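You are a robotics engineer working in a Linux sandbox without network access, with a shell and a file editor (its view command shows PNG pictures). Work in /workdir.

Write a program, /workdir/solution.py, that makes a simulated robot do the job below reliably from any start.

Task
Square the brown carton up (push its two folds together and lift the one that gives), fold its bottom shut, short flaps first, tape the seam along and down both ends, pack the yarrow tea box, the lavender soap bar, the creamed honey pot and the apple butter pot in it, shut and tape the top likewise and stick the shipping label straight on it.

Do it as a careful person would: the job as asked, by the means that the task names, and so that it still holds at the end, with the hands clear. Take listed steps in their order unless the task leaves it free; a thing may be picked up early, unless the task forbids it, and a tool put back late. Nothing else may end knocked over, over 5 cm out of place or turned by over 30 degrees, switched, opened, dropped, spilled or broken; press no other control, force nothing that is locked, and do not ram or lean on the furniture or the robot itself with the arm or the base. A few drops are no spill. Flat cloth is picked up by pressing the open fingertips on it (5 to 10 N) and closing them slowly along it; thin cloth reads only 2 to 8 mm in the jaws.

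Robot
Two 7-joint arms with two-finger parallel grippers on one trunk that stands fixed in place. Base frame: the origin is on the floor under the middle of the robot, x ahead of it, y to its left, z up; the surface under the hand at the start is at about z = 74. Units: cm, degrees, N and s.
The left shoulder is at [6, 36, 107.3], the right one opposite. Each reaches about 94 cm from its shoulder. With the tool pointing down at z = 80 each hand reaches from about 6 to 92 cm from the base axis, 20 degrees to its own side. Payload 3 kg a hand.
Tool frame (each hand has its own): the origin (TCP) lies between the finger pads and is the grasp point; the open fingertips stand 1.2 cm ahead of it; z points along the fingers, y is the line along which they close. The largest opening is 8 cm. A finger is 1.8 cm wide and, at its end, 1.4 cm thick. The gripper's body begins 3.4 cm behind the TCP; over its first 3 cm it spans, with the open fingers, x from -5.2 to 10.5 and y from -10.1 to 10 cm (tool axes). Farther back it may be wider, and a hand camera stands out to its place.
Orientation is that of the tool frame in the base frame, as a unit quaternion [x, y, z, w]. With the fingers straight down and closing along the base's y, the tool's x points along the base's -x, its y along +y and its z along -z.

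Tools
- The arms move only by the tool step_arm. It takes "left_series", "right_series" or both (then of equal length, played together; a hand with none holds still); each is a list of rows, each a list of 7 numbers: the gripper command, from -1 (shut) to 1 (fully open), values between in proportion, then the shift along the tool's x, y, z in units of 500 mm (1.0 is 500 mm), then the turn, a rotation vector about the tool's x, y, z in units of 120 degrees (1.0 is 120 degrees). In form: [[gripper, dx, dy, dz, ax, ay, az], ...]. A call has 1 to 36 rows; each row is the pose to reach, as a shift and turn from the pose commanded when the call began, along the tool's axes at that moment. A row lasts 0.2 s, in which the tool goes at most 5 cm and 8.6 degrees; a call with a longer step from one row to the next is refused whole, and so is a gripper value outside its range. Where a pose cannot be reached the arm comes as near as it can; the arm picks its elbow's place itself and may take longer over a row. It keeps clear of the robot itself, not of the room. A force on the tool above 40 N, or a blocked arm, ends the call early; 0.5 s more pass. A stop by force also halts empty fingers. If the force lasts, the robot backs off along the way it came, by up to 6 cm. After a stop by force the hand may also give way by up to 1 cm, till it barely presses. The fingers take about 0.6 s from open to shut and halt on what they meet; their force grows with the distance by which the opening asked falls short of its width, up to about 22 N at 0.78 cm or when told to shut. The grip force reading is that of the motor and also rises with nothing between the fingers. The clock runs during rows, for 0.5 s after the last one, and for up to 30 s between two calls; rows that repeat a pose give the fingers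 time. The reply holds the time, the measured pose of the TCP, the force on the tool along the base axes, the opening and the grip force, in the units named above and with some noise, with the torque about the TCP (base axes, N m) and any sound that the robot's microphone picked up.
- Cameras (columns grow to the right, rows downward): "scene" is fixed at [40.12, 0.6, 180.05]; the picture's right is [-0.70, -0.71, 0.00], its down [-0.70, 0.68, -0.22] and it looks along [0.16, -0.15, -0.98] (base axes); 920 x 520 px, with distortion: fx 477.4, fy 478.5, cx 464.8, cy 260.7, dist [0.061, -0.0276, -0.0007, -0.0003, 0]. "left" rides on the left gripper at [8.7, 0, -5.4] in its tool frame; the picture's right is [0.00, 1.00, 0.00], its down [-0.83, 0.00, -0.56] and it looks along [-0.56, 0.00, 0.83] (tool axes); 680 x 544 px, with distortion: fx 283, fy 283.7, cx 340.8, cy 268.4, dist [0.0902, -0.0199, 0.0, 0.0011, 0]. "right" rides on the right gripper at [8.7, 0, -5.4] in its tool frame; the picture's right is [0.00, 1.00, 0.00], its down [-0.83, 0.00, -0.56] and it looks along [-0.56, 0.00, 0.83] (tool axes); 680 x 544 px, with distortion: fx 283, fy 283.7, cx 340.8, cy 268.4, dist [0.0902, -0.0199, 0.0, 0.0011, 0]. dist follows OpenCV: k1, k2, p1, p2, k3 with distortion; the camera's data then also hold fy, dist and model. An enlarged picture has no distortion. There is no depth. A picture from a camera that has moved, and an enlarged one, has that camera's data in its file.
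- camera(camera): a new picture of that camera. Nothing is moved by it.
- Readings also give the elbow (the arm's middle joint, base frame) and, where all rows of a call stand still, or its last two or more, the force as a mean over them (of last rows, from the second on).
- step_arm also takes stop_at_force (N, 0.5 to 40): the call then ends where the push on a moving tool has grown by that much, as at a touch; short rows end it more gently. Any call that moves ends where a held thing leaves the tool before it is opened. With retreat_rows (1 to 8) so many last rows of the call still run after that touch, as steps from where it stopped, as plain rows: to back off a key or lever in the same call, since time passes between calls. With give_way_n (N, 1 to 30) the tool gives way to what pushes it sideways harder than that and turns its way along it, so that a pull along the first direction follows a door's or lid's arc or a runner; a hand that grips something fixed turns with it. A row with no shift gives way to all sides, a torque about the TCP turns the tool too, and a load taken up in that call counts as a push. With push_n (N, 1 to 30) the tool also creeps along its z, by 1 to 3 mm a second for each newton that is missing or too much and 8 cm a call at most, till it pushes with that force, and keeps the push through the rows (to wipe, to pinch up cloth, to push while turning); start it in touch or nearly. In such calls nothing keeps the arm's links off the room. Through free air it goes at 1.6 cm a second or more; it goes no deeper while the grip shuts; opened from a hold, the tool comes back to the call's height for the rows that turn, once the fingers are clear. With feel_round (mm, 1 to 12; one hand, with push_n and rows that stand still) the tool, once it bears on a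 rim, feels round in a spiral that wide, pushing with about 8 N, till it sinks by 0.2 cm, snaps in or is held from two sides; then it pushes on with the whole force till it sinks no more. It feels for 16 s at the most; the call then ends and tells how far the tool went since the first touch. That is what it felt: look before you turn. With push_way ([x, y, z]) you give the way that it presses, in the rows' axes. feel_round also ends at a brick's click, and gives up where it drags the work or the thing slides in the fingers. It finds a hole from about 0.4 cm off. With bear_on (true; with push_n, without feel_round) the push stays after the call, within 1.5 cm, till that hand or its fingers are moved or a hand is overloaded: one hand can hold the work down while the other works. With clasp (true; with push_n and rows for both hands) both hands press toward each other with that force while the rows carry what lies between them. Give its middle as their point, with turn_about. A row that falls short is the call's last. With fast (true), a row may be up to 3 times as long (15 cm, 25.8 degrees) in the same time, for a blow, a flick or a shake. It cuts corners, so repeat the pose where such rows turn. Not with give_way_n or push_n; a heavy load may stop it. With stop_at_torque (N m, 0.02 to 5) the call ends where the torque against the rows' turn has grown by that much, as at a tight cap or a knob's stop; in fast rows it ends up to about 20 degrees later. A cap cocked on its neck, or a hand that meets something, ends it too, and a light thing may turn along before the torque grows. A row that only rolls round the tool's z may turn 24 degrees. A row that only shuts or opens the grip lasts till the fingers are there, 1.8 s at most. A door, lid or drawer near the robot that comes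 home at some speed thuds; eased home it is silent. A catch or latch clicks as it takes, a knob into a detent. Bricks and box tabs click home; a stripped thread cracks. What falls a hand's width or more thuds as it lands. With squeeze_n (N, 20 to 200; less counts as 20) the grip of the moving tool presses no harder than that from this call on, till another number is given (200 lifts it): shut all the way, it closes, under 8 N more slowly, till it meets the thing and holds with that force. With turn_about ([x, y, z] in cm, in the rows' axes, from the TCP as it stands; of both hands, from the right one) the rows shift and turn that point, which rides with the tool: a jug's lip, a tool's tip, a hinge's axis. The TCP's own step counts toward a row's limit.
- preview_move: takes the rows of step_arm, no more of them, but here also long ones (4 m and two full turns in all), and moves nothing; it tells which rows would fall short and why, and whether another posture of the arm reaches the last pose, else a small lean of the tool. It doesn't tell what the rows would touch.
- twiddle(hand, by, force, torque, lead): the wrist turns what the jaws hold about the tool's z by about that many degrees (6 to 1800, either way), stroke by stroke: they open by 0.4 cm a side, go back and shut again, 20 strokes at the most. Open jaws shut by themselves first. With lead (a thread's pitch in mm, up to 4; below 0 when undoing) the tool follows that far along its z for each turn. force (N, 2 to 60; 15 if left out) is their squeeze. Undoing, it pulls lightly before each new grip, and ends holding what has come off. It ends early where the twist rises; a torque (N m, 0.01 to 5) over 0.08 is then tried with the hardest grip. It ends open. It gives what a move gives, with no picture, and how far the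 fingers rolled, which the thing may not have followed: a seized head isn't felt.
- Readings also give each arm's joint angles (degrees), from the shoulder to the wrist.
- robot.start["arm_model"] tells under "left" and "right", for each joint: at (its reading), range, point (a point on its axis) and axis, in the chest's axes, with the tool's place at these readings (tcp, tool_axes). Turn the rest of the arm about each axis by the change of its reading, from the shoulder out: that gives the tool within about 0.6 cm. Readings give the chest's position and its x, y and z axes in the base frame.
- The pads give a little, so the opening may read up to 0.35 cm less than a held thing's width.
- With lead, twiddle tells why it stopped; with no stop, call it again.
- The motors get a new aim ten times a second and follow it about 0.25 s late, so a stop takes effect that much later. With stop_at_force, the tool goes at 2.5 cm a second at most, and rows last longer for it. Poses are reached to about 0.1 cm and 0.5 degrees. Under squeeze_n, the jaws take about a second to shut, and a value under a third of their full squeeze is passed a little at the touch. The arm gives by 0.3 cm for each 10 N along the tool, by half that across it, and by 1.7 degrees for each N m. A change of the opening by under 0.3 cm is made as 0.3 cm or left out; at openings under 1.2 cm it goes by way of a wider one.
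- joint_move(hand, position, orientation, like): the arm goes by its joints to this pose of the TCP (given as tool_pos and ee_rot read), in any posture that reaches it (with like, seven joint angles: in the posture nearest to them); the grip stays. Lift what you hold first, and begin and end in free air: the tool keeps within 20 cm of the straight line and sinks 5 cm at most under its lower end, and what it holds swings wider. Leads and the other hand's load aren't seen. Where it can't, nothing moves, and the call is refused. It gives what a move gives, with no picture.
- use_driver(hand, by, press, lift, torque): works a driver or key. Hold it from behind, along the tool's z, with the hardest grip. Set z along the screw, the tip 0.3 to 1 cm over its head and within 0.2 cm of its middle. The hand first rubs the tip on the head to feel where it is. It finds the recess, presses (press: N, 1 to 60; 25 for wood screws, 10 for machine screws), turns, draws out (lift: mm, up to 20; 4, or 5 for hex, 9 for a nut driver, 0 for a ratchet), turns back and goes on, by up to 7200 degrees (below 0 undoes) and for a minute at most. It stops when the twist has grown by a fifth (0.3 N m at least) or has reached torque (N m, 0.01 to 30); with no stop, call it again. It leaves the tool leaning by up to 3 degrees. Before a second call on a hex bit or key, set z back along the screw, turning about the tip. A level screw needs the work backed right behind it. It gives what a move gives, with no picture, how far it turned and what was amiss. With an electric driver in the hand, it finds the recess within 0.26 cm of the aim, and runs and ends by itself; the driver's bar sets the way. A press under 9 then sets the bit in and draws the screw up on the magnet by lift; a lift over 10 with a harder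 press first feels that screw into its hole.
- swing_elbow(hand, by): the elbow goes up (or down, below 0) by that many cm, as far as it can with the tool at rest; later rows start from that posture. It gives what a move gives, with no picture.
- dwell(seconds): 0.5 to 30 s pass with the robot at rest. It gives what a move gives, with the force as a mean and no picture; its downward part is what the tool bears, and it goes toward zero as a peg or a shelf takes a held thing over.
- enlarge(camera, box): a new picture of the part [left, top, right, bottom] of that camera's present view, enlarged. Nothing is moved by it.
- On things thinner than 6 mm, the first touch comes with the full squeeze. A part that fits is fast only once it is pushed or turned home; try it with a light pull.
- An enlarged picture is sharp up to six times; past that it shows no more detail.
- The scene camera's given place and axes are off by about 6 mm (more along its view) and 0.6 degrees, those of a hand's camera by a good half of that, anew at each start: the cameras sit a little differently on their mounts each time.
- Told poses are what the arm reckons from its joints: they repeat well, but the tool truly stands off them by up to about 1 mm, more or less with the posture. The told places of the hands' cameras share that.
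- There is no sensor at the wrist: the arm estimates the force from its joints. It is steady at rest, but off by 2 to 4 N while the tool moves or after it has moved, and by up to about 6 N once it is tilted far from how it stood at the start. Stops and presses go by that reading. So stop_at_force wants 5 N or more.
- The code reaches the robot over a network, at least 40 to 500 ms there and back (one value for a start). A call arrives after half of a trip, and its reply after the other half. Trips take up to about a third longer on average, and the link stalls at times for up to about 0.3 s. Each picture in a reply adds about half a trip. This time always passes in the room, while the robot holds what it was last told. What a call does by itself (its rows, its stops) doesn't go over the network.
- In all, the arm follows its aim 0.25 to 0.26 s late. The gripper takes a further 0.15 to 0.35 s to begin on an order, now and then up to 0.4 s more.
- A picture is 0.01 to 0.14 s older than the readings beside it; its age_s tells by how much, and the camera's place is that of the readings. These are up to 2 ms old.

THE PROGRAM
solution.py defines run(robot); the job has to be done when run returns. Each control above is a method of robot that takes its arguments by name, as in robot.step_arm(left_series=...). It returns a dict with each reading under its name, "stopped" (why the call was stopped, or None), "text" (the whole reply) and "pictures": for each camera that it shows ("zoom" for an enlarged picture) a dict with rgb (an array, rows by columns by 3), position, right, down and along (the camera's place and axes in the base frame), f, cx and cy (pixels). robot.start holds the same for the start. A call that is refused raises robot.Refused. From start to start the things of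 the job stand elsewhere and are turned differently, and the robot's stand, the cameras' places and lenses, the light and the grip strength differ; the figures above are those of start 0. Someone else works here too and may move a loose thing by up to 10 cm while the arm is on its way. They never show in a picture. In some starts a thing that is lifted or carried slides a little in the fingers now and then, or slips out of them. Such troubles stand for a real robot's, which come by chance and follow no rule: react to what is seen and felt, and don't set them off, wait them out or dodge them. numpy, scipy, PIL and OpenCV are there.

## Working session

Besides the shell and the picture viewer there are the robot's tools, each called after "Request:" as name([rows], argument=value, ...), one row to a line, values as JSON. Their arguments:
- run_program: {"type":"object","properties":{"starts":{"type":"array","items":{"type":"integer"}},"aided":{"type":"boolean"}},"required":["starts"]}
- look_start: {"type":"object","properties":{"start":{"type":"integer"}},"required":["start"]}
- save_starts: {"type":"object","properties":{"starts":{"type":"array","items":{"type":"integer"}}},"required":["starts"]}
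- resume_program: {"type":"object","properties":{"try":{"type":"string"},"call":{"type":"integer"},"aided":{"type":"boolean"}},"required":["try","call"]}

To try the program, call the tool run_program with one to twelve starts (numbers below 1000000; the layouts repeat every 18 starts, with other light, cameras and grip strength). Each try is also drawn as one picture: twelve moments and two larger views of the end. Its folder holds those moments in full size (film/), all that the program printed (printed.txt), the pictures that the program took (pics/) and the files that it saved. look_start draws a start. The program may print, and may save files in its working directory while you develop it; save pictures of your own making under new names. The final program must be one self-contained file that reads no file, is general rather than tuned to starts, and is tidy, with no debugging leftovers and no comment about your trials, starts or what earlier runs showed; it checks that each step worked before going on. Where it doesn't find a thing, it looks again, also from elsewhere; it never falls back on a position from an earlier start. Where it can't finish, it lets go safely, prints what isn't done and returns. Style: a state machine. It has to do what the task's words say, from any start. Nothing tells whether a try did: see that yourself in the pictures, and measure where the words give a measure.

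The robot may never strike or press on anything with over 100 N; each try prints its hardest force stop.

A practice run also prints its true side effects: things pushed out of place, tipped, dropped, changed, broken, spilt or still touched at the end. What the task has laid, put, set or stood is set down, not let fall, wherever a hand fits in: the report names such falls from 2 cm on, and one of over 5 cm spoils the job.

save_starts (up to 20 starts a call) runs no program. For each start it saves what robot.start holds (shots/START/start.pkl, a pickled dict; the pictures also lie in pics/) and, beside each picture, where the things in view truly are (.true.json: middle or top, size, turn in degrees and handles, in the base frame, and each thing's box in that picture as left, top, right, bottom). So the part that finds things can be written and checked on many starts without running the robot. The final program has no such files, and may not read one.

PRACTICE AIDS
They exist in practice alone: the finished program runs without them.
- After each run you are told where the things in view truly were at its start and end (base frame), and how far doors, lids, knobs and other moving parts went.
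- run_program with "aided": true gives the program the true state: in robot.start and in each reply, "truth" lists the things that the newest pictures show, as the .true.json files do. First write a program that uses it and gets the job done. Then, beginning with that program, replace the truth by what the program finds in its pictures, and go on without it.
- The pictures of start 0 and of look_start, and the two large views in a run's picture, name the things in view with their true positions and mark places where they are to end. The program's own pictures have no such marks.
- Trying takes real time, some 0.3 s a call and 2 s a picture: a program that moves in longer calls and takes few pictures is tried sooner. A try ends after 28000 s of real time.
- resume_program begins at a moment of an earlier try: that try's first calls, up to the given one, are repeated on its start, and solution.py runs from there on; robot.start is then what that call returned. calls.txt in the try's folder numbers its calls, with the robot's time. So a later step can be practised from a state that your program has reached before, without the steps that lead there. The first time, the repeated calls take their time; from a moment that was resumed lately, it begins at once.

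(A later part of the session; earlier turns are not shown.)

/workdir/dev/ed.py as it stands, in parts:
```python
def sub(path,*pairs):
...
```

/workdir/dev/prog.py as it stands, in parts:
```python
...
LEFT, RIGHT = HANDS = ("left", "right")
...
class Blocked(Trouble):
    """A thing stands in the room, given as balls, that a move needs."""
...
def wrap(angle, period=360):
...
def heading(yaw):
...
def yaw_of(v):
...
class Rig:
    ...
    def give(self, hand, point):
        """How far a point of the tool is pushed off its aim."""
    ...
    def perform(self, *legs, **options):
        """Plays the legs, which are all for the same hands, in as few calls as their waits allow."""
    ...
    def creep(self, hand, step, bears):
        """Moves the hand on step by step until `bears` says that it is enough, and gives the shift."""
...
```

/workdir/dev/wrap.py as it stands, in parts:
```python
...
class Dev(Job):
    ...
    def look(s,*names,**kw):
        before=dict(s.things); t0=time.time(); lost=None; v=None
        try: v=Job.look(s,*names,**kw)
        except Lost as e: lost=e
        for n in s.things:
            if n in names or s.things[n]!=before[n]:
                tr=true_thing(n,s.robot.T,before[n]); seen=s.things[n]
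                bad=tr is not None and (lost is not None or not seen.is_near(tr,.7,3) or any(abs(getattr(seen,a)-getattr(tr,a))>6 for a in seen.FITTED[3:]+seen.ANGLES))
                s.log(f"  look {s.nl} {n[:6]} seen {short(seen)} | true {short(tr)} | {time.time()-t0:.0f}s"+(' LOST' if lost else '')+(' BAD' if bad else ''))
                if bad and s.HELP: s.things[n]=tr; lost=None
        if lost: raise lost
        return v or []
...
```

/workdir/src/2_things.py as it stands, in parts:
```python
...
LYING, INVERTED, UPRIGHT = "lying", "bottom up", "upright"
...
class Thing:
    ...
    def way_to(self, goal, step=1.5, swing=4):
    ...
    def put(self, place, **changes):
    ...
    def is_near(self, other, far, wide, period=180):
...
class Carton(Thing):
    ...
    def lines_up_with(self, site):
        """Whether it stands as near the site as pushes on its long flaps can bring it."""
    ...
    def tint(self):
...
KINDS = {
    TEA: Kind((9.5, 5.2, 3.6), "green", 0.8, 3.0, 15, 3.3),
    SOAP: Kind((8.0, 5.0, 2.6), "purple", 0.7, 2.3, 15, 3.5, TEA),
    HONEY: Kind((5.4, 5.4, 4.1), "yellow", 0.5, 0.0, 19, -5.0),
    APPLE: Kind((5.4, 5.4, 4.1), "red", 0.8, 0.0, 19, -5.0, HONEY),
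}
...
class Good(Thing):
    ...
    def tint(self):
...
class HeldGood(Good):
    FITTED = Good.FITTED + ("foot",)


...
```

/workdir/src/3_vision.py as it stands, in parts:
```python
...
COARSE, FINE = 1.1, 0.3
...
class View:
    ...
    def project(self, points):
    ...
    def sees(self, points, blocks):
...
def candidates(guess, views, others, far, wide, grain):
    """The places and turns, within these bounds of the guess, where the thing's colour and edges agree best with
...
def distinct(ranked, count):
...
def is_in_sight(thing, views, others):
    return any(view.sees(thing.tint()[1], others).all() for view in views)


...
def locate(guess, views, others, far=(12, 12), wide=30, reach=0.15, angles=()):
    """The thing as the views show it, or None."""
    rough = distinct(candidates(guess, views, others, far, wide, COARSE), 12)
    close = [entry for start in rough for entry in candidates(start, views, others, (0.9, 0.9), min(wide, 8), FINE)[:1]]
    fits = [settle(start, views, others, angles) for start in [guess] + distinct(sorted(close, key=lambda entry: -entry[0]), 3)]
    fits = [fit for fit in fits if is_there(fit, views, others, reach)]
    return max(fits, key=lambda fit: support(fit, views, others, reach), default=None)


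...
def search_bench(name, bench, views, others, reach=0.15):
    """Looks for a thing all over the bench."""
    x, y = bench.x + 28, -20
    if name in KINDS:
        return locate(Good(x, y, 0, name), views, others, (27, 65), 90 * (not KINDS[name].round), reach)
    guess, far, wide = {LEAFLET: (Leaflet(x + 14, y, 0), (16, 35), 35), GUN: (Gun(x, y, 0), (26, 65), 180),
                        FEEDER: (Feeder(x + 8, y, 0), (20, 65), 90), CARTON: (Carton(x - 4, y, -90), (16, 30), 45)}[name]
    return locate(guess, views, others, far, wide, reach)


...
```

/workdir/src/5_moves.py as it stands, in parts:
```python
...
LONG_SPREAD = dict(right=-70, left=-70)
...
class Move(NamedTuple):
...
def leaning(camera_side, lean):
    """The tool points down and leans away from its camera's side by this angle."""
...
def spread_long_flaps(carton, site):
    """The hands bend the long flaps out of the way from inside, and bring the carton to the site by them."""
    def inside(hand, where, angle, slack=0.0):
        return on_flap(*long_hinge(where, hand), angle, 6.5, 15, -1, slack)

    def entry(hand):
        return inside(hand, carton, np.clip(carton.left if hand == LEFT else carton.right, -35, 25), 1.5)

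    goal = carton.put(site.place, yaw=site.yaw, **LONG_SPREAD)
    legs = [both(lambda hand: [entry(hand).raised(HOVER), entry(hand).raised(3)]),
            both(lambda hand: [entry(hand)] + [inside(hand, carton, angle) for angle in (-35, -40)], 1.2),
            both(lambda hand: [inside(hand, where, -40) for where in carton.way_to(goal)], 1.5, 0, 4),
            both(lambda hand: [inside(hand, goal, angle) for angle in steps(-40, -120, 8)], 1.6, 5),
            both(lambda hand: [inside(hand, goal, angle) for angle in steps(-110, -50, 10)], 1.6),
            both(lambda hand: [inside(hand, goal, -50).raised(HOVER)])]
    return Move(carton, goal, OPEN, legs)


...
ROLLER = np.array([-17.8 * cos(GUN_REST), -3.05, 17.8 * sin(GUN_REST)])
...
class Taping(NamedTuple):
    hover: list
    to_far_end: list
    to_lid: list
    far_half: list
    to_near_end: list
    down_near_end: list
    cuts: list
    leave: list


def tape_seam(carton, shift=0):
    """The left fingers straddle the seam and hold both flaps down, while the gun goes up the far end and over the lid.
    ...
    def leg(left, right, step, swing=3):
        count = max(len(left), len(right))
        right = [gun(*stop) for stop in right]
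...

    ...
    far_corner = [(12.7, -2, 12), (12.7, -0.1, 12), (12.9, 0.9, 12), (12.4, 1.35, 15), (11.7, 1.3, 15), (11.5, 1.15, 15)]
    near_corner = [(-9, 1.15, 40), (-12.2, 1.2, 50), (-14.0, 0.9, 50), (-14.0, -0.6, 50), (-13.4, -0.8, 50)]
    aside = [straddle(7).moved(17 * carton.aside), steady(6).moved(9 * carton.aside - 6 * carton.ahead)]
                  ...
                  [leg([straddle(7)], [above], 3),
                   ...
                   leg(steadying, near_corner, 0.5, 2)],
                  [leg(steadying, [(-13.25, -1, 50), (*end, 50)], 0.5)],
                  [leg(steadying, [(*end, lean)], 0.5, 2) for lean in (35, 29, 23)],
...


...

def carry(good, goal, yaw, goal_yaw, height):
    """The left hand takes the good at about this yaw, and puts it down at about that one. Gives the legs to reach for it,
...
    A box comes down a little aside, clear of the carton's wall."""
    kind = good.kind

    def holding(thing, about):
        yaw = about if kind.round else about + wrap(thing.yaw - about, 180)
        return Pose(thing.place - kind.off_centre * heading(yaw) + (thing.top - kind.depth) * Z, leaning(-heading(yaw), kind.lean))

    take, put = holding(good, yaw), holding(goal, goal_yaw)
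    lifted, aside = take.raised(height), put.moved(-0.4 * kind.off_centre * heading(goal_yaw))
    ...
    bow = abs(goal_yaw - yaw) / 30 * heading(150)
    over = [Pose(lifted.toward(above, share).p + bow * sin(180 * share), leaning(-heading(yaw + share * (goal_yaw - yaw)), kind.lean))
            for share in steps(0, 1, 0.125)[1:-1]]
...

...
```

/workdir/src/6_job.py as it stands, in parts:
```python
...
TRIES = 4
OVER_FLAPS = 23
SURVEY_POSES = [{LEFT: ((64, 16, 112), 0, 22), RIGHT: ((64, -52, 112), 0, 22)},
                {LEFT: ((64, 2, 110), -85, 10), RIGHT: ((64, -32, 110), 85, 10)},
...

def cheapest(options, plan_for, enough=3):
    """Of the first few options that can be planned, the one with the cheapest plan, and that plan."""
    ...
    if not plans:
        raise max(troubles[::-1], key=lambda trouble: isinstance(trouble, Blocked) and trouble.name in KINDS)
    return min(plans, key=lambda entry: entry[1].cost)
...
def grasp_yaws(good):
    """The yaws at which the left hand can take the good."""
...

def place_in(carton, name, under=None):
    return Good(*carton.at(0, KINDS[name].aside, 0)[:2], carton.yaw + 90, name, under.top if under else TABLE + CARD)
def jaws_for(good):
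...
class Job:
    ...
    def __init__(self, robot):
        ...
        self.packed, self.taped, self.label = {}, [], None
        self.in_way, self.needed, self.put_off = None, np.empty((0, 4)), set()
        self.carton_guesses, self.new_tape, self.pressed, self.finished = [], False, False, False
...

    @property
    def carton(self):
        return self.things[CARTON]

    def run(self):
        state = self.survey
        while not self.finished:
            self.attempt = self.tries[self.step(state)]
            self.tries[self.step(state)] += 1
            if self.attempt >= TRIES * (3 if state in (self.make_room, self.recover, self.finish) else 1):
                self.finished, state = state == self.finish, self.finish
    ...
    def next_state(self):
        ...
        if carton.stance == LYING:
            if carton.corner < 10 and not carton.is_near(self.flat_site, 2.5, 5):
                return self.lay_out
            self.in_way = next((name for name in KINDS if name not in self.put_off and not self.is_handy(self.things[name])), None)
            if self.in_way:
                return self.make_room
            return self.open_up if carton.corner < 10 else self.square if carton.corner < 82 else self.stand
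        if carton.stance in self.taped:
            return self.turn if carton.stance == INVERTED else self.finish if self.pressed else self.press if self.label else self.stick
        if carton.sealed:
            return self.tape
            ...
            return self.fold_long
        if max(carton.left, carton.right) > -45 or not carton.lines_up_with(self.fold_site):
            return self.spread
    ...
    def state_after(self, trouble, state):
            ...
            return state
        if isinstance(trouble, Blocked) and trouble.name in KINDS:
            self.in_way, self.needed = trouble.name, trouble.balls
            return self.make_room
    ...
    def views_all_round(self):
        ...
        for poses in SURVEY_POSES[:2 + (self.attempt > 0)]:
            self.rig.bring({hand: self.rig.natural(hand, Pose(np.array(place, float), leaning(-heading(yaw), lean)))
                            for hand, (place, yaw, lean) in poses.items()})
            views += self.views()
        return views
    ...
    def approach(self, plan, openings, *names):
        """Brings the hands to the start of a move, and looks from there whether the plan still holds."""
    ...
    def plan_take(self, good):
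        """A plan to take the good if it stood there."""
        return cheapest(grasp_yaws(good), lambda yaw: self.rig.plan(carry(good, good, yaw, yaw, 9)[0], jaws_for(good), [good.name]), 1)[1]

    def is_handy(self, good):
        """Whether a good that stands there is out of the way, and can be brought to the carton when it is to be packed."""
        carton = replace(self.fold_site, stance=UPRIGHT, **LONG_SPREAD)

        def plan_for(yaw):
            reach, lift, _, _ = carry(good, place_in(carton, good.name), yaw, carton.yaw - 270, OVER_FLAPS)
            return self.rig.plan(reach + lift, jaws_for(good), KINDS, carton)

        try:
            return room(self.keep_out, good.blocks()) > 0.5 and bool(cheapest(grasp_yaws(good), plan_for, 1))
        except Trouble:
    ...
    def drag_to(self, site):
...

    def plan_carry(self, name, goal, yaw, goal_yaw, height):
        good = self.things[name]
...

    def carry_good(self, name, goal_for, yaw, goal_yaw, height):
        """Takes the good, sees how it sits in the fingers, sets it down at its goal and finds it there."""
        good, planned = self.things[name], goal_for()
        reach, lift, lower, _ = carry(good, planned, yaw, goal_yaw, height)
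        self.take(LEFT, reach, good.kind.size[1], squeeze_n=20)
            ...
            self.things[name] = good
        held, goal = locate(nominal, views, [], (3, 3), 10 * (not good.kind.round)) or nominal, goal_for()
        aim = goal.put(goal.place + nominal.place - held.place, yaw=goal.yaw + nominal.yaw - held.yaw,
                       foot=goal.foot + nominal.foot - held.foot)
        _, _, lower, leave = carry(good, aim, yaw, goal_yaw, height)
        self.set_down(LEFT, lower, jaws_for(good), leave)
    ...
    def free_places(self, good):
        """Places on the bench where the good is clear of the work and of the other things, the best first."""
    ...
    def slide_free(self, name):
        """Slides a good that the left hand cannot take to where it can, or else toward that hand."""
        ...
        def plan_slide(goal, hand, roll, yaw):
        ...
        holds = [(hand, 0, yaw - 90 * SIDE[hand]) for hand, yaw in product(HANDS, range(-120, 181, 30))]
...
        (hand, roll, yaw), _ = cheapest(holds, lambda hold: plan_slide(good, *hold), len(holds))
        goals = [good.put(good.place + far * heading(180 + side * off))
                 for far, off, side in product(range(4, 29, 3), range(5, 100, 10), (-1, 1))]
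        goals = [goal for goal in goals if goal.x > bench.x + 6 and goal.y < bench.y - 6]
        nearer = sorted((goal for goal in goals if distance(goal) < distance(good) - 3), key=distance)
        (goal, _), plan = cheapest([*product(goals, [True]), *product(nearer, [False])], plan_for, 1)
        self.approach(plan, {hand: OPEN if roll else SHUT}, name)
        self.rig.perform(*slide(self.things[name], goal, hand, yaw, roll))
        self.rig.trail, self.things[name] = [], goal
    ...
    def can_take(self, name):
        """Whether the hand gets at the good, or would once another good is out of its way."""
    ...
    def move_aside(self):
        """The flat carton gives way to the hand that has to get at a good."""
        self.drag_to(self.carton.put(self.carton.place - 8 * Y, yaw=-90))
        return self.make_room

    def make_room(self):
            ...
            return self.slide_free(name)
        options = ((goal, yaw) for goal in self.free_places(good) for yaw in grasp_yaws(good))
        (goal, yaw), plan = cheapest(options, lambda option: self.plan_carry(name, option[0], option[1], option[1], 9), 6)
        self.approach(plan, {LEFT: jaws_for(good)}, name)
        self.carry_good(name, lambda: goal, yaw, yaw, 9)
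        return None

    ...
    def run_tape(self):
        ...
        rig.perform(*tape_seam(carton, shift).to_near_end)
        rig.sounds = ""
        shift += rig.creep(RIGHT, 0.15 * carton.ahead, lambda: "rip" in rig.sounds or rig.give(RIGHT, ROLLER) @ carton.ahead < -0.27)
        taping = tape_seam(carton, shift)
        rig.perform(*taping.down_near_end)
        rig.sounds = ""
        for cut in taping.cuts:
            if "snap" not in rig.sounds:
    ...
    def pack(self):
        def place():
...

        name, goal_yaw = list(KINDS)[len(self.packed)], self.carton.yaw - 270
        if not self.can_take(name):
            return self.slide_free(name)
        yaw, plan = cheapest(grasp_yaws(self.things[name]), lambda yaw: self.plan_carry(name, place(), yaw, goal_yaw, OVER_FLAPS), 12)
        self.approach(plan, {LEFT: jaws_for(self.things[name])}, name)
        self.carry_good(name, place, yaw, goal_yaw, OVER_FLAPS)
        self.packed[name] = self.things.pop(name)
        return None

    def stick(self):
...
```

View /workdir/dev/m0.jpg

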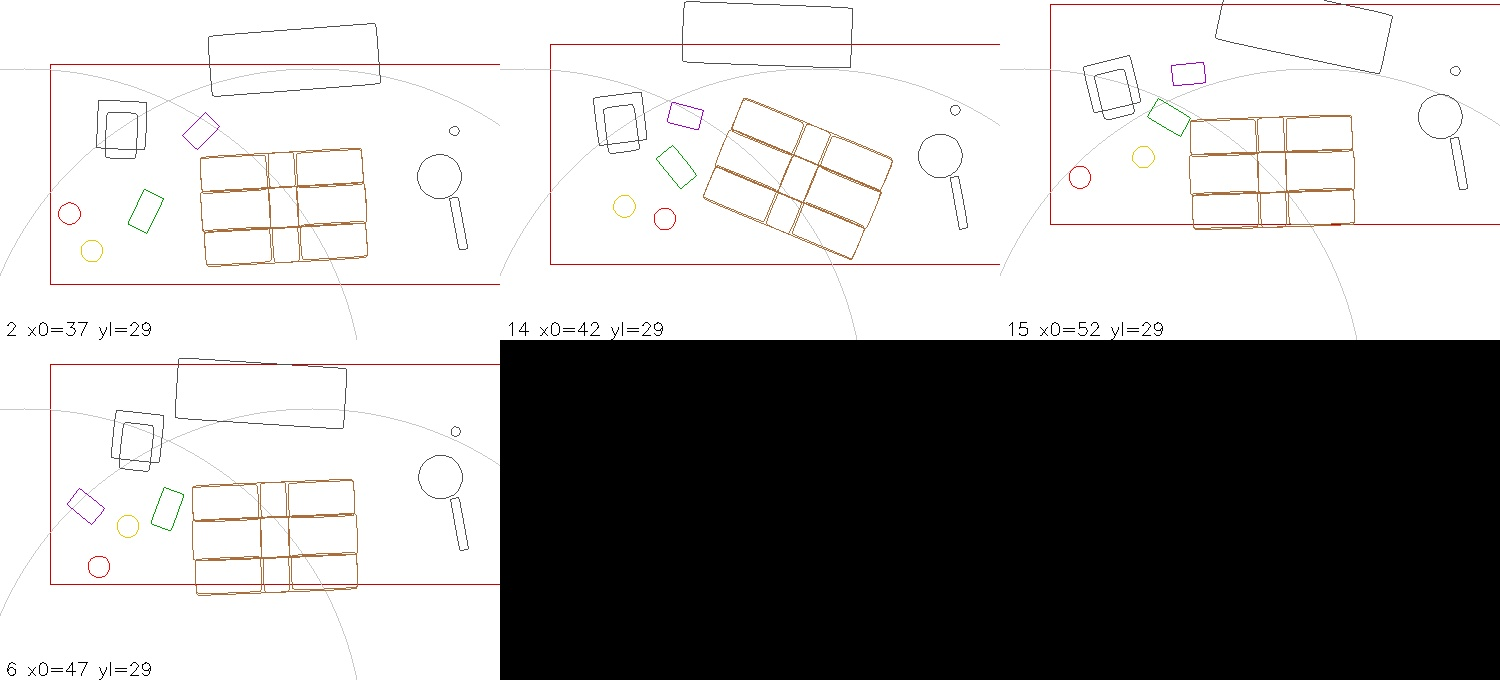

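```bash
cd /workdir/runs; for s in 86 74 77 78 76 84; do echo "== $s"; grep -A7 'l36r36.*w4.0.*rip' 064_start$s/log.txt | grep -v '^--' | awk '/l36r36/{next} /step_arm/{printf "%s %s%s%s %s %s%s | ", $4, $9,$10,$11,$12,$14,$15} /snap/{print ""}' | cut -c1-330; done
```

```text
== 86
l3r3 rF[3,0,-4] w2.18  | r3 rF[2,0,-4] w2.18  | l8r8 rF[-2,0,-2] w2.18  | l10r10 rF[0,-2,-4] w2.21 snap | 
l15r15 rF[4,0,-4] w2.18  | r32 rF[-1,2,-3] w2.18  | r10 rF[-3,-1,-1] w2.21  | l3r3 rF[-1,-1,-2] w2.18 rip | l8r8 rF[-4,-2,-3] w2.21 rip | l10r10 rF[-2,0,-3] w2.21 snap | 
l15r15 rF[4,-1,-3] w2.21  | r32 rF[-1,0,-3] w2.18  | r10 rF[-4,-1,0] w2.21  | r4 rF[-2,1,1] w4.39  | 
== 74
l3r3 rF[-2,0,-4] w2.20  | r3 rF[-1,0,-4] w2.20  | r3 rF[-1,-1,-4] w2.20  | l8r8 rF[-3,-1,-1] w2.20  | l10r10 rF[-4,-2,-6] w2.20 rip,snap | 
l15r15 rF[-2,0,-5] w2.20  | r32 rF[0,-2,-4] w2.20  | 
== 77
l3r3 rF[-1,1,-4] w2.19  | r3 rF[-1,0,-5] w2.19  | r3 rF[-1,0,-5] w2.19  | r3 rF[-1,0,-5] w2.19  | r3 rF[-2,-1,-5] w2.19  | l8r8 rF[-1,-1,-3] w2.19 rip,rip | l10r10 rF[-4,-2,-7] w2.21 snap | 
== 78
l3r3 rF[3,-4,-5] w2.20  | r3 rF[2,-5,-4] w2.20  | r3 rF[0,-6,-4] w2.20  | r3 rF[0,-6,-2] w2.20  | r3 rF[0,-8,-3] w2.20 rip | l8r8 rF[-4,-6,-3] w2.20 rip | l10r10 rF[-4,-7,-5] w2.20 snap | 
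l3r3 rF[4,-7,-6] w2.20  | r3 rF[3,-7,-5] w2.20  | r3 rF[1,-7,-4] w2.20  | r3 rF[0,-6,-3] w2.20 rip | l8r8 rF[-3,-7,-2] w2.20 rip | l10r10 rF[-4,-7,-5] w2.20 snap,rip, | 
l15r15 rF[4,-4,-7] w2.20  | 
== 76
l3r3 rF[-1,6,1] w2.21  | r3 rF[0,5,0] w2.21  | r3 rF[-1,4,0] w2.21  | r3 rF[-2,3,1] w2.21  | l8r8 rF[-5,4,4] w2.21 rip,rip | l10r10 rF[-3,5,0] w2.24 snap | 
l15r15 rF[0,5,-1] w2.24  | l3r3 rF[0,4,2] w2.21  | r3 rF[-2,4,3] w2.21  | r3 rF[-2,4,2] w2.21  | l8r8 rF[-4,3,4] w2.21 rip,rip | l10r10 rF[-4,4,0] w2.24 snap | 
l15r15 rF[0,4,1] w2.24  | r31 rF[1,2,-2] w2.21  | 
== 84
```

```bash
cd /workdir/dev; python3 - <<'EOF'
from ed import *
sub('src/2_things.py',
('''    @property
    def top(self):
        return self.foot''','''    @property
    def FITTED(self):
        return ("x", "y") if self.kind.round else Thing.FITTED

    @property
    def top(self):
        return self.foot'''),
('''    FITTED = Good.FITTED + ("foot",)
''','''    @property
    def FITTED(self):
        return super().FITTED + ("foot",)
'''))
sub('src/3_vision.py',
('''    return any(view.sees(thing.tint()[1], others).all() for view in views)''','''    """Whether a view from near by would show all of the thing."""
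    spots = thing.tint()[1]
    return any(view.sees(spots, others).all() and view.project(spots)[1].max() < 45 for view in views)'''),
('''    rough = distinct(candidates(guess, views, others, far, wide, COARSE), 12)''','''    wide *= "yaw" in guess.FITTED
    rough = distinct(candidates(guess, views, others, far, wide, COARSE), 12)'''),
('90 * (not KINDS[name].round), reach','90, reach'))
sub('src/5_moves.py',
('''    """The hands bend the long flaps out of the way from inside, and bring the carton to the site by them."""''',
 '''    """The hands bend the long flaps out of the way from inside, and bring the carton to the site by them.
    The carton lags behind their turn, so they turn a little farther."""'''),
('''inside(hand, where, -40) for where in carton.way_to(goal)]''','''inside(hand, where, -40) for where in carton.way_to(beyond)]'''),
('''    goal = carton.put(site.place, yaw=site.yaw, **LONG_SPREAD)
''','''    goal = carton.put(site.place, yaw=site.yaw, **LONG_SPREAD)
    beyond = replace(goal, yaw=goal.yaw + np.clip((goal.yaw - carton.yaw) / 5, -7, 7))
'''),
('''def carry(good, goal, yaw, goal_yaw, height):
    """The left hand takes the good at about this yaw, and puts it down at about that one. Gives the legs to reach for it,
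    to lift and bring it, to lower it and to leave it. A wide turn is made nearer to the shoulder.
    A box comes down a little aside, clear of the carton's wall."""
    kind = good.kind
''','''class Way(NamedTuple):
    """How a good is carried: about the left hand's yaw as it takes it and as it puts it, its lean, and the lift."""
    yaw: float
    goal_yaw: float
    lean: float
    height: float


def carry(good, goal, way):
    """Gives the legs to reach for the good, to lift and bring it, to lower it and to leave it. A wide turn is made nearer
    to the shoulder. A box comes down a little aside, clear of the carton's wall."""
    kind, (yaw, goal_yaw, lean, height) = good.kind, way
'''),
('leaning(-heading(yaw), kind.lean))\n\n    take','leaning(-heading(yaw), lean))\n\n    take'),
('(goal_yaw - yaw)), kind.lean))','(goal_yaw - yaw)), lean))'))
sub('src/6_job.py',
('OVER_FLAPS = 23\n',''),
('''def place_in(''','''def moving_ways(good):
    return [Way(yaw, yaw, lean, 9) for lean, yaw in product((good.kind.lean, 0, 30), grasp_yaws(good))]


def packing_ways(good, carton):
    return [Way(yaw, carton.yaw - 270, good.kind.lean, 23) for yaw in grasp_yaws(good)]


def place_in('''),
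('TRIES * (3 if state in','TRIES * (5 if state in'),
('''            if carton.corner < 10 and not carton.is_near(self.flat_site, 2.5, 5):
                return self.lay_out
            self.in_way''','''            self.in_way'''),
('''                return self.make_room
            return self.open_up if carton.corner < 10 else self.square if carton.corner < 82 else self.stand
''','''                return self.make_room
            if carton.corner < 10:
                return self.open_up if carton.is_near(self.flat_site, 2.5, 5) else self.lay_out
            return self.square if carton.corner < 82 else self.stand
'''),
(' > -45 or not carton.lines_up_with(self.fold_site):',' > -45:'),
('''        return cheapest(grasp_yaws(good), lambda yaw: self.rig.plan(carry(good, good, yaw, yaw, 9)[0], jaws_for(good), [good.name]), 1)[1]
''','''        return cheapest(moving_ways(good), lambda way: self.rig.plan(carry(good, good, way)[0], jaws_for(good), [good.name]), 1)[1]
'''),
('''        carton = replace(self.fold_site, stance=UPRIGHT, **LONG_SPREAD)

        def plan_for(yaw):
            reach, lift, _, _ = carry(good, place_in(carton, good.name), yaw, carton.yaw - 270, OVER_FLAPS)
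''','''        is_ready = self.carton.stance == UPRIGHT and self.carton.left < -45
        carton = self.carton if is_ready else replace(self.fold_site, stance=UPRIGHT, **LONG_SPREAD)

        def plan_for(way):
            reach, lift, _, _ = carry(good, place_in(carton, good.name), way)
'''),
('cheapest(grasp_yaws(good), plan_for, 1))','cheapest(packing_ways(good, carton), plan_for, 1))'),
('''    def plan_carry(self, name, goal, yaw, goal_yaw, height):''','''    def plan_carry(self, name, goal, way):'''),
('carry(good, goal, yaw, goal_yaw, height)','carry(good, goal, way)'),
('def carry_good(self, name, goal_for, yaw, goal_yaw, height):','def carry_good(self, name, goal_for, way):'),
('carry(good, planned, yaw, goal_yaw, height)','carry(good, planned, way)'),
('carry(good, aim, yaw, goal_yaw, height)','carry(good, aim, way)'),
('(3, 3), 10 * (not good.kind.round))','(3, 3), 10)'),
('''        holds += [(hand, 14 * side, yaw_of(good.place - shoulder[hand]) - 90 * side) for hand, side in product(HANDS, (1, -1))]
        (hand, roll, yaw), _ = cheapest(holds, lambda hold: plan_slide(good, *hold), len(holds))
''','''        try:
            (hand, roll, yaw), _ = cheapest(holds, lambda hold: plan_slide(good, *hold), len(holds))
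        except Trouble:
            if good.kind.round:
                raise
            holds = [(hand, 14 * side, yaw_of(good.place - shoulder[hand]) - 90 * side) for hand, side in product(HANDS, (1, -1))]
            (hand, roll, yaw), _ = cheapest(holds, lambda hold: plan_slide(good, *hold))
'''),
('''        self.drag_to(self.carton.put(self.carton.place - 8 * Y, yaw=-90))
        return self.make_room
''','''        self.drag_to(self.carton.put(self.carton.place - 8 * Y, yaw=-90))
'''),
('''        options = ((goal, yaw) for goal in self.free_places(good) for yaw in grasp_yaws(good))
        (goal, yaw), plan = cheapest(options, lambda option: self.plan_carry(name, option[0], option[1], option[1], 9), 6)
        self.approach(plan, {LEFT: jaws_for(good)}, name)
        self.carry_good(name, lambda: goal, yaw, yaw, 9)
''','''        options = ((goal, way) for goal in self.free_places(good) for way in moving_ways(good))
        (goal, way), plan = cheapest(options, lambda option: self.plan_carry(name, *option), 6)
        self.approach(plan, {LEFT: jaws_for(good)}, name)
        self.carry_good(name, lambda: goal, way)
'''),
('''        name, goal_yaw = list(KINDS)[len(self.packed)], self.carton.yaw - 270
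        if not self.can_take(name):
            return self.slide_free(name)
        yaw, plan = cheapest(grasp_yaws(self.things[name]), lambda yaw: self.plan_carry(name, place(), yaw, goal_yaw, OVER_FLAPS), 12)
        self.approach(plan, {LEFT: jaws_for(self.things[name])}, name)
        self.carry_good(name, place, yaw, goal_yaw, OVER_FLAPS)
        self.packed[name] = self.things.pop(name)
        return None
''','''        name = list(KINDS)[len(self.packed)]
        good = self.things[name]
        try:
            way, plan = cheapest(packing_ways(good, self.carton), lambda way: self.plan_carry(name, place(), way), 12)
        except Trouble as trouble:
            raise trouble if is_for_a_good(trouble) else Blocked(name, np.empty((0, 4)))
        self.approach(plan, {LEFT: jaws_for(good)}, name)
        self.carry_good(name, place, way)
        self.packed[name] = self.things.pop(name)
'''),
('key=lambda trouble: isinstance(trouble, Blocked) and trouble.name in KINDS)','key=is_for_a_good)'),
('''def cheapest(''','''def is_for_a_good(trouble):
    """Whether the trouble is only that one of the goods stands in the way."""
    return isinstance(trouble, Blocked) and trouble.name in KINDS


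def cheapest('''),
('''        if isinstance(trouble, Blocked) and trouble.name in KINDS:
            self.in_way''','''        if is_for_a_good(trouble):
            self.in_way'''),
('''            if isinstance(trouble, Blocked) and trouble.name in KINDS:
                raise''','''            if is_for_a_good(trouble):
                raise'''),
('''        rig.sounds = ""
        shift += rig.creep(RIGHT, 0.15 * carton.ahead, lambda: "rip" in rig.sounds or rig.give(RIGHT, ROLLER) @ carton.ahead < -0.27)
        taping = tape_seam(carton, shift)
        rig.perform(*taping.down_near_end)
        rig.sounds = ""
''','''        loose = min(rig.give(RIGHT, ROLLER) @ carton.ahead, 0)
        for stretch in ("on_near_end", "down_near_end"):
            rig.sounds = ""
            rig.perform(*getattr(tape_seam(carton, shift), stretch))
            shift += rig.creep(RIGHT, 0.15 * carton.ahead,
                               lambda: "rip" in rig.sounds or rig.give(RIGHT, ROLLER) @ carton.ahead < max(loose - 0.4, -0.55))
        taping, rig.sounds = tape_seam(carton, shift), ""
'''))
sub('src/5_moves.py',('''    to_near_end: list
''','''    to_near_end: list
    on_near_end: list
'''),
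('(-14.0, -0.6, 50), (-13.4, -0.8, 50)]','(-14.0, -0.6, 50)]'),
('''                  [leg(steadying, [(-13.25, -1, 50), (*end, 50)], 0.5)],''','''                  [leg(steadying, [(-13.4, -0.8, 50)], 0.3)],
                  [leg(steadying, [(-13.25, -1, 50), (*end, 50)], 0.5)],'''))
sub('dev/wrap.py',("not seen.is_near(tr,.7,3) or","not seen.is_near(tr,.7,3 if 'yaw' in seen.FITTED else 999) or"),("for a in seen.FITTED[3:]+seen.ANGLES","for a in seen.ANGLES"))
EOF
cd ..; (dev/par.sh dev/dry.py "15 0 1 2 3 4 5 6 7" "8 9 10 11 12 13 14 16 17" > /tmp/dry.txt 2>&1 &) ; sleep 5; grep -v '^    #' runs/064_start81/log.txt | grep -v '  plan' | tail -n +14 | cut -c1-110 | head -14; grep -B6 -A3 'slipped' runs/064_start81/log.txt | cut -c1-150;  grep -B4 'slipped' runs/064_start74/log.txt | cut -c1-150
```

```text
spread call 45 t166 real 543
  look 11 carton seen 53.5 -21.0 72.1 90 -2 -0 1 -0 | true 53.6 -21.0 72.1 90 0 0 0 -0 | 8s
  look 12 carton seen 53.5 -21.0 68.8 91 -71 0 -71 -1 | true 53.7 -20.9 68.8 91 -71 0 -72 -0 | 7s
spread call 57 t199 real 615
  look 13 carton seen 53.5 -21.0 68.8 91 -70 0 -72 -1 | true 53.7 -20.9 68.8 91 -71 0 -72 -0 | 8s
  look 14 carton seen 53.5 -21.0 68.2 91 -72 0 -72 -1 | true 53.6 -21.0 68.5 91 -73 0 -74 -0 | 7s
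spread call 66 t223 real 677
  look 15 carton seen 53.5 -21.0 68.3 91 -72 0 -72 -0 | true 53.6 -21.0 68.5 91 -73 0 -74 -0 | 7s
  look 16 carton seen 53.5 -20.9 67.7 91 -73 0 -71 -1 | true 53.6 -20.9 68.0 91 -74 0 -74 -0 | 7s
fold_short call 75 t247 real 732
  look 17 carton seen 53.5 -20.9 67.6 91 -71 -0 -71 -0 | true 53.6 -20.9 67.9 91 -74 0 -74 -0 | 7s
  look 18 carton seen 53.4 -20.9 67.6 90 -71 93 -70 92 | true 53.5 -20.9 67.9 89 -74 92 -74 91 | 8s
fold_long call 85 t279 real 818
  look 19 carton seen 53.4 -21.0 67.6 90 -72 91 -71 91 | true 53.5 -20.9 67.9 89 -74 92 -74 91 | 7s
    #103 t348 step_arm r4 lF[0, 0, 2] w8.00 rF[-2, 0, 0] w4.41  
    #104 t350 step_arm r8 lF[0, 1, 3] w8.00 rF[-2, 1, -2] w4.41  
    #105 t353 step_arm r4 lF[0, 1, 3] w8.00 rF[-3, 1, -2] w2.18  
    #106 t357 step_arm r15 lF[0, 1, 3] w8.00 rF[0, 1, -7] w2.18  
    #107 t359 step_arm r4 lF[0, 1, 3] w8.00 rF[-1, 0, -7] w2.18  
    #108 t361 step_arm l21r21 lF[0, 2, 3] w8.00 rF[-1, 1, -2] w0.00 stopped in row 5 (right hand): the held thing left the tool; the commanded pose is
  !! Lost: a thing has slipped out of the fingers
recover call 108 t361 real 1007
    #109 t363 step_arm r4 lF[0, 2, 3] w8.00 rF[-1, 2, -2] w7.96  
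    #110 t366 joint_move left lF[0, 1, -1] w8.00 rF[-1, 1, -2] w7.96  
    #109 t336 step_arm r4 lF[-1, 2, 0] w7.99 rF[-2, -1, 0] w2.20  
    #110 t340 step_arm r15 lF[-1, 1, -1] w7.99 rF[1, 0, -5] w2.20  
    #111 t342 step_arm r4 lF[-1, 1, -1] w7.99 rF[1, -1, -5] w2.20  
    #112 t343 step_arm l21r21 lF[-1, 0, -1] w7.99 rF[0, -1, -2] w0.00 stopped in row 3 (right hand): the held thing left the tool; the commanded pose 
  !! Lost: a thing has slipped out of the fingers
```

```bash
cat /tmp/dry.txt | tail -60; ps aux | grep dry.py | head; cd /workdir; wc -l src/*.py; nproc
```

```text
agent     9529  0.0  0.1   5260  4240 ?        S    10:52   0:00 /bin/bash dev/par.sh dev/dry.py 15 0 1 2 3 4 5 6 7 8 9 10 11 12 13 14 16 17
agent     9562  0.0  0.0   4320  2664 ?        S    10:53   0:00 grep dry.py
  159 src/1_base.py
  249 src/2_things.py
  262 src/3_vision.py
  411 src/4_arms.py
  378 src/5_moves.py
  587 src/6_job.py
 2046 total
2
```

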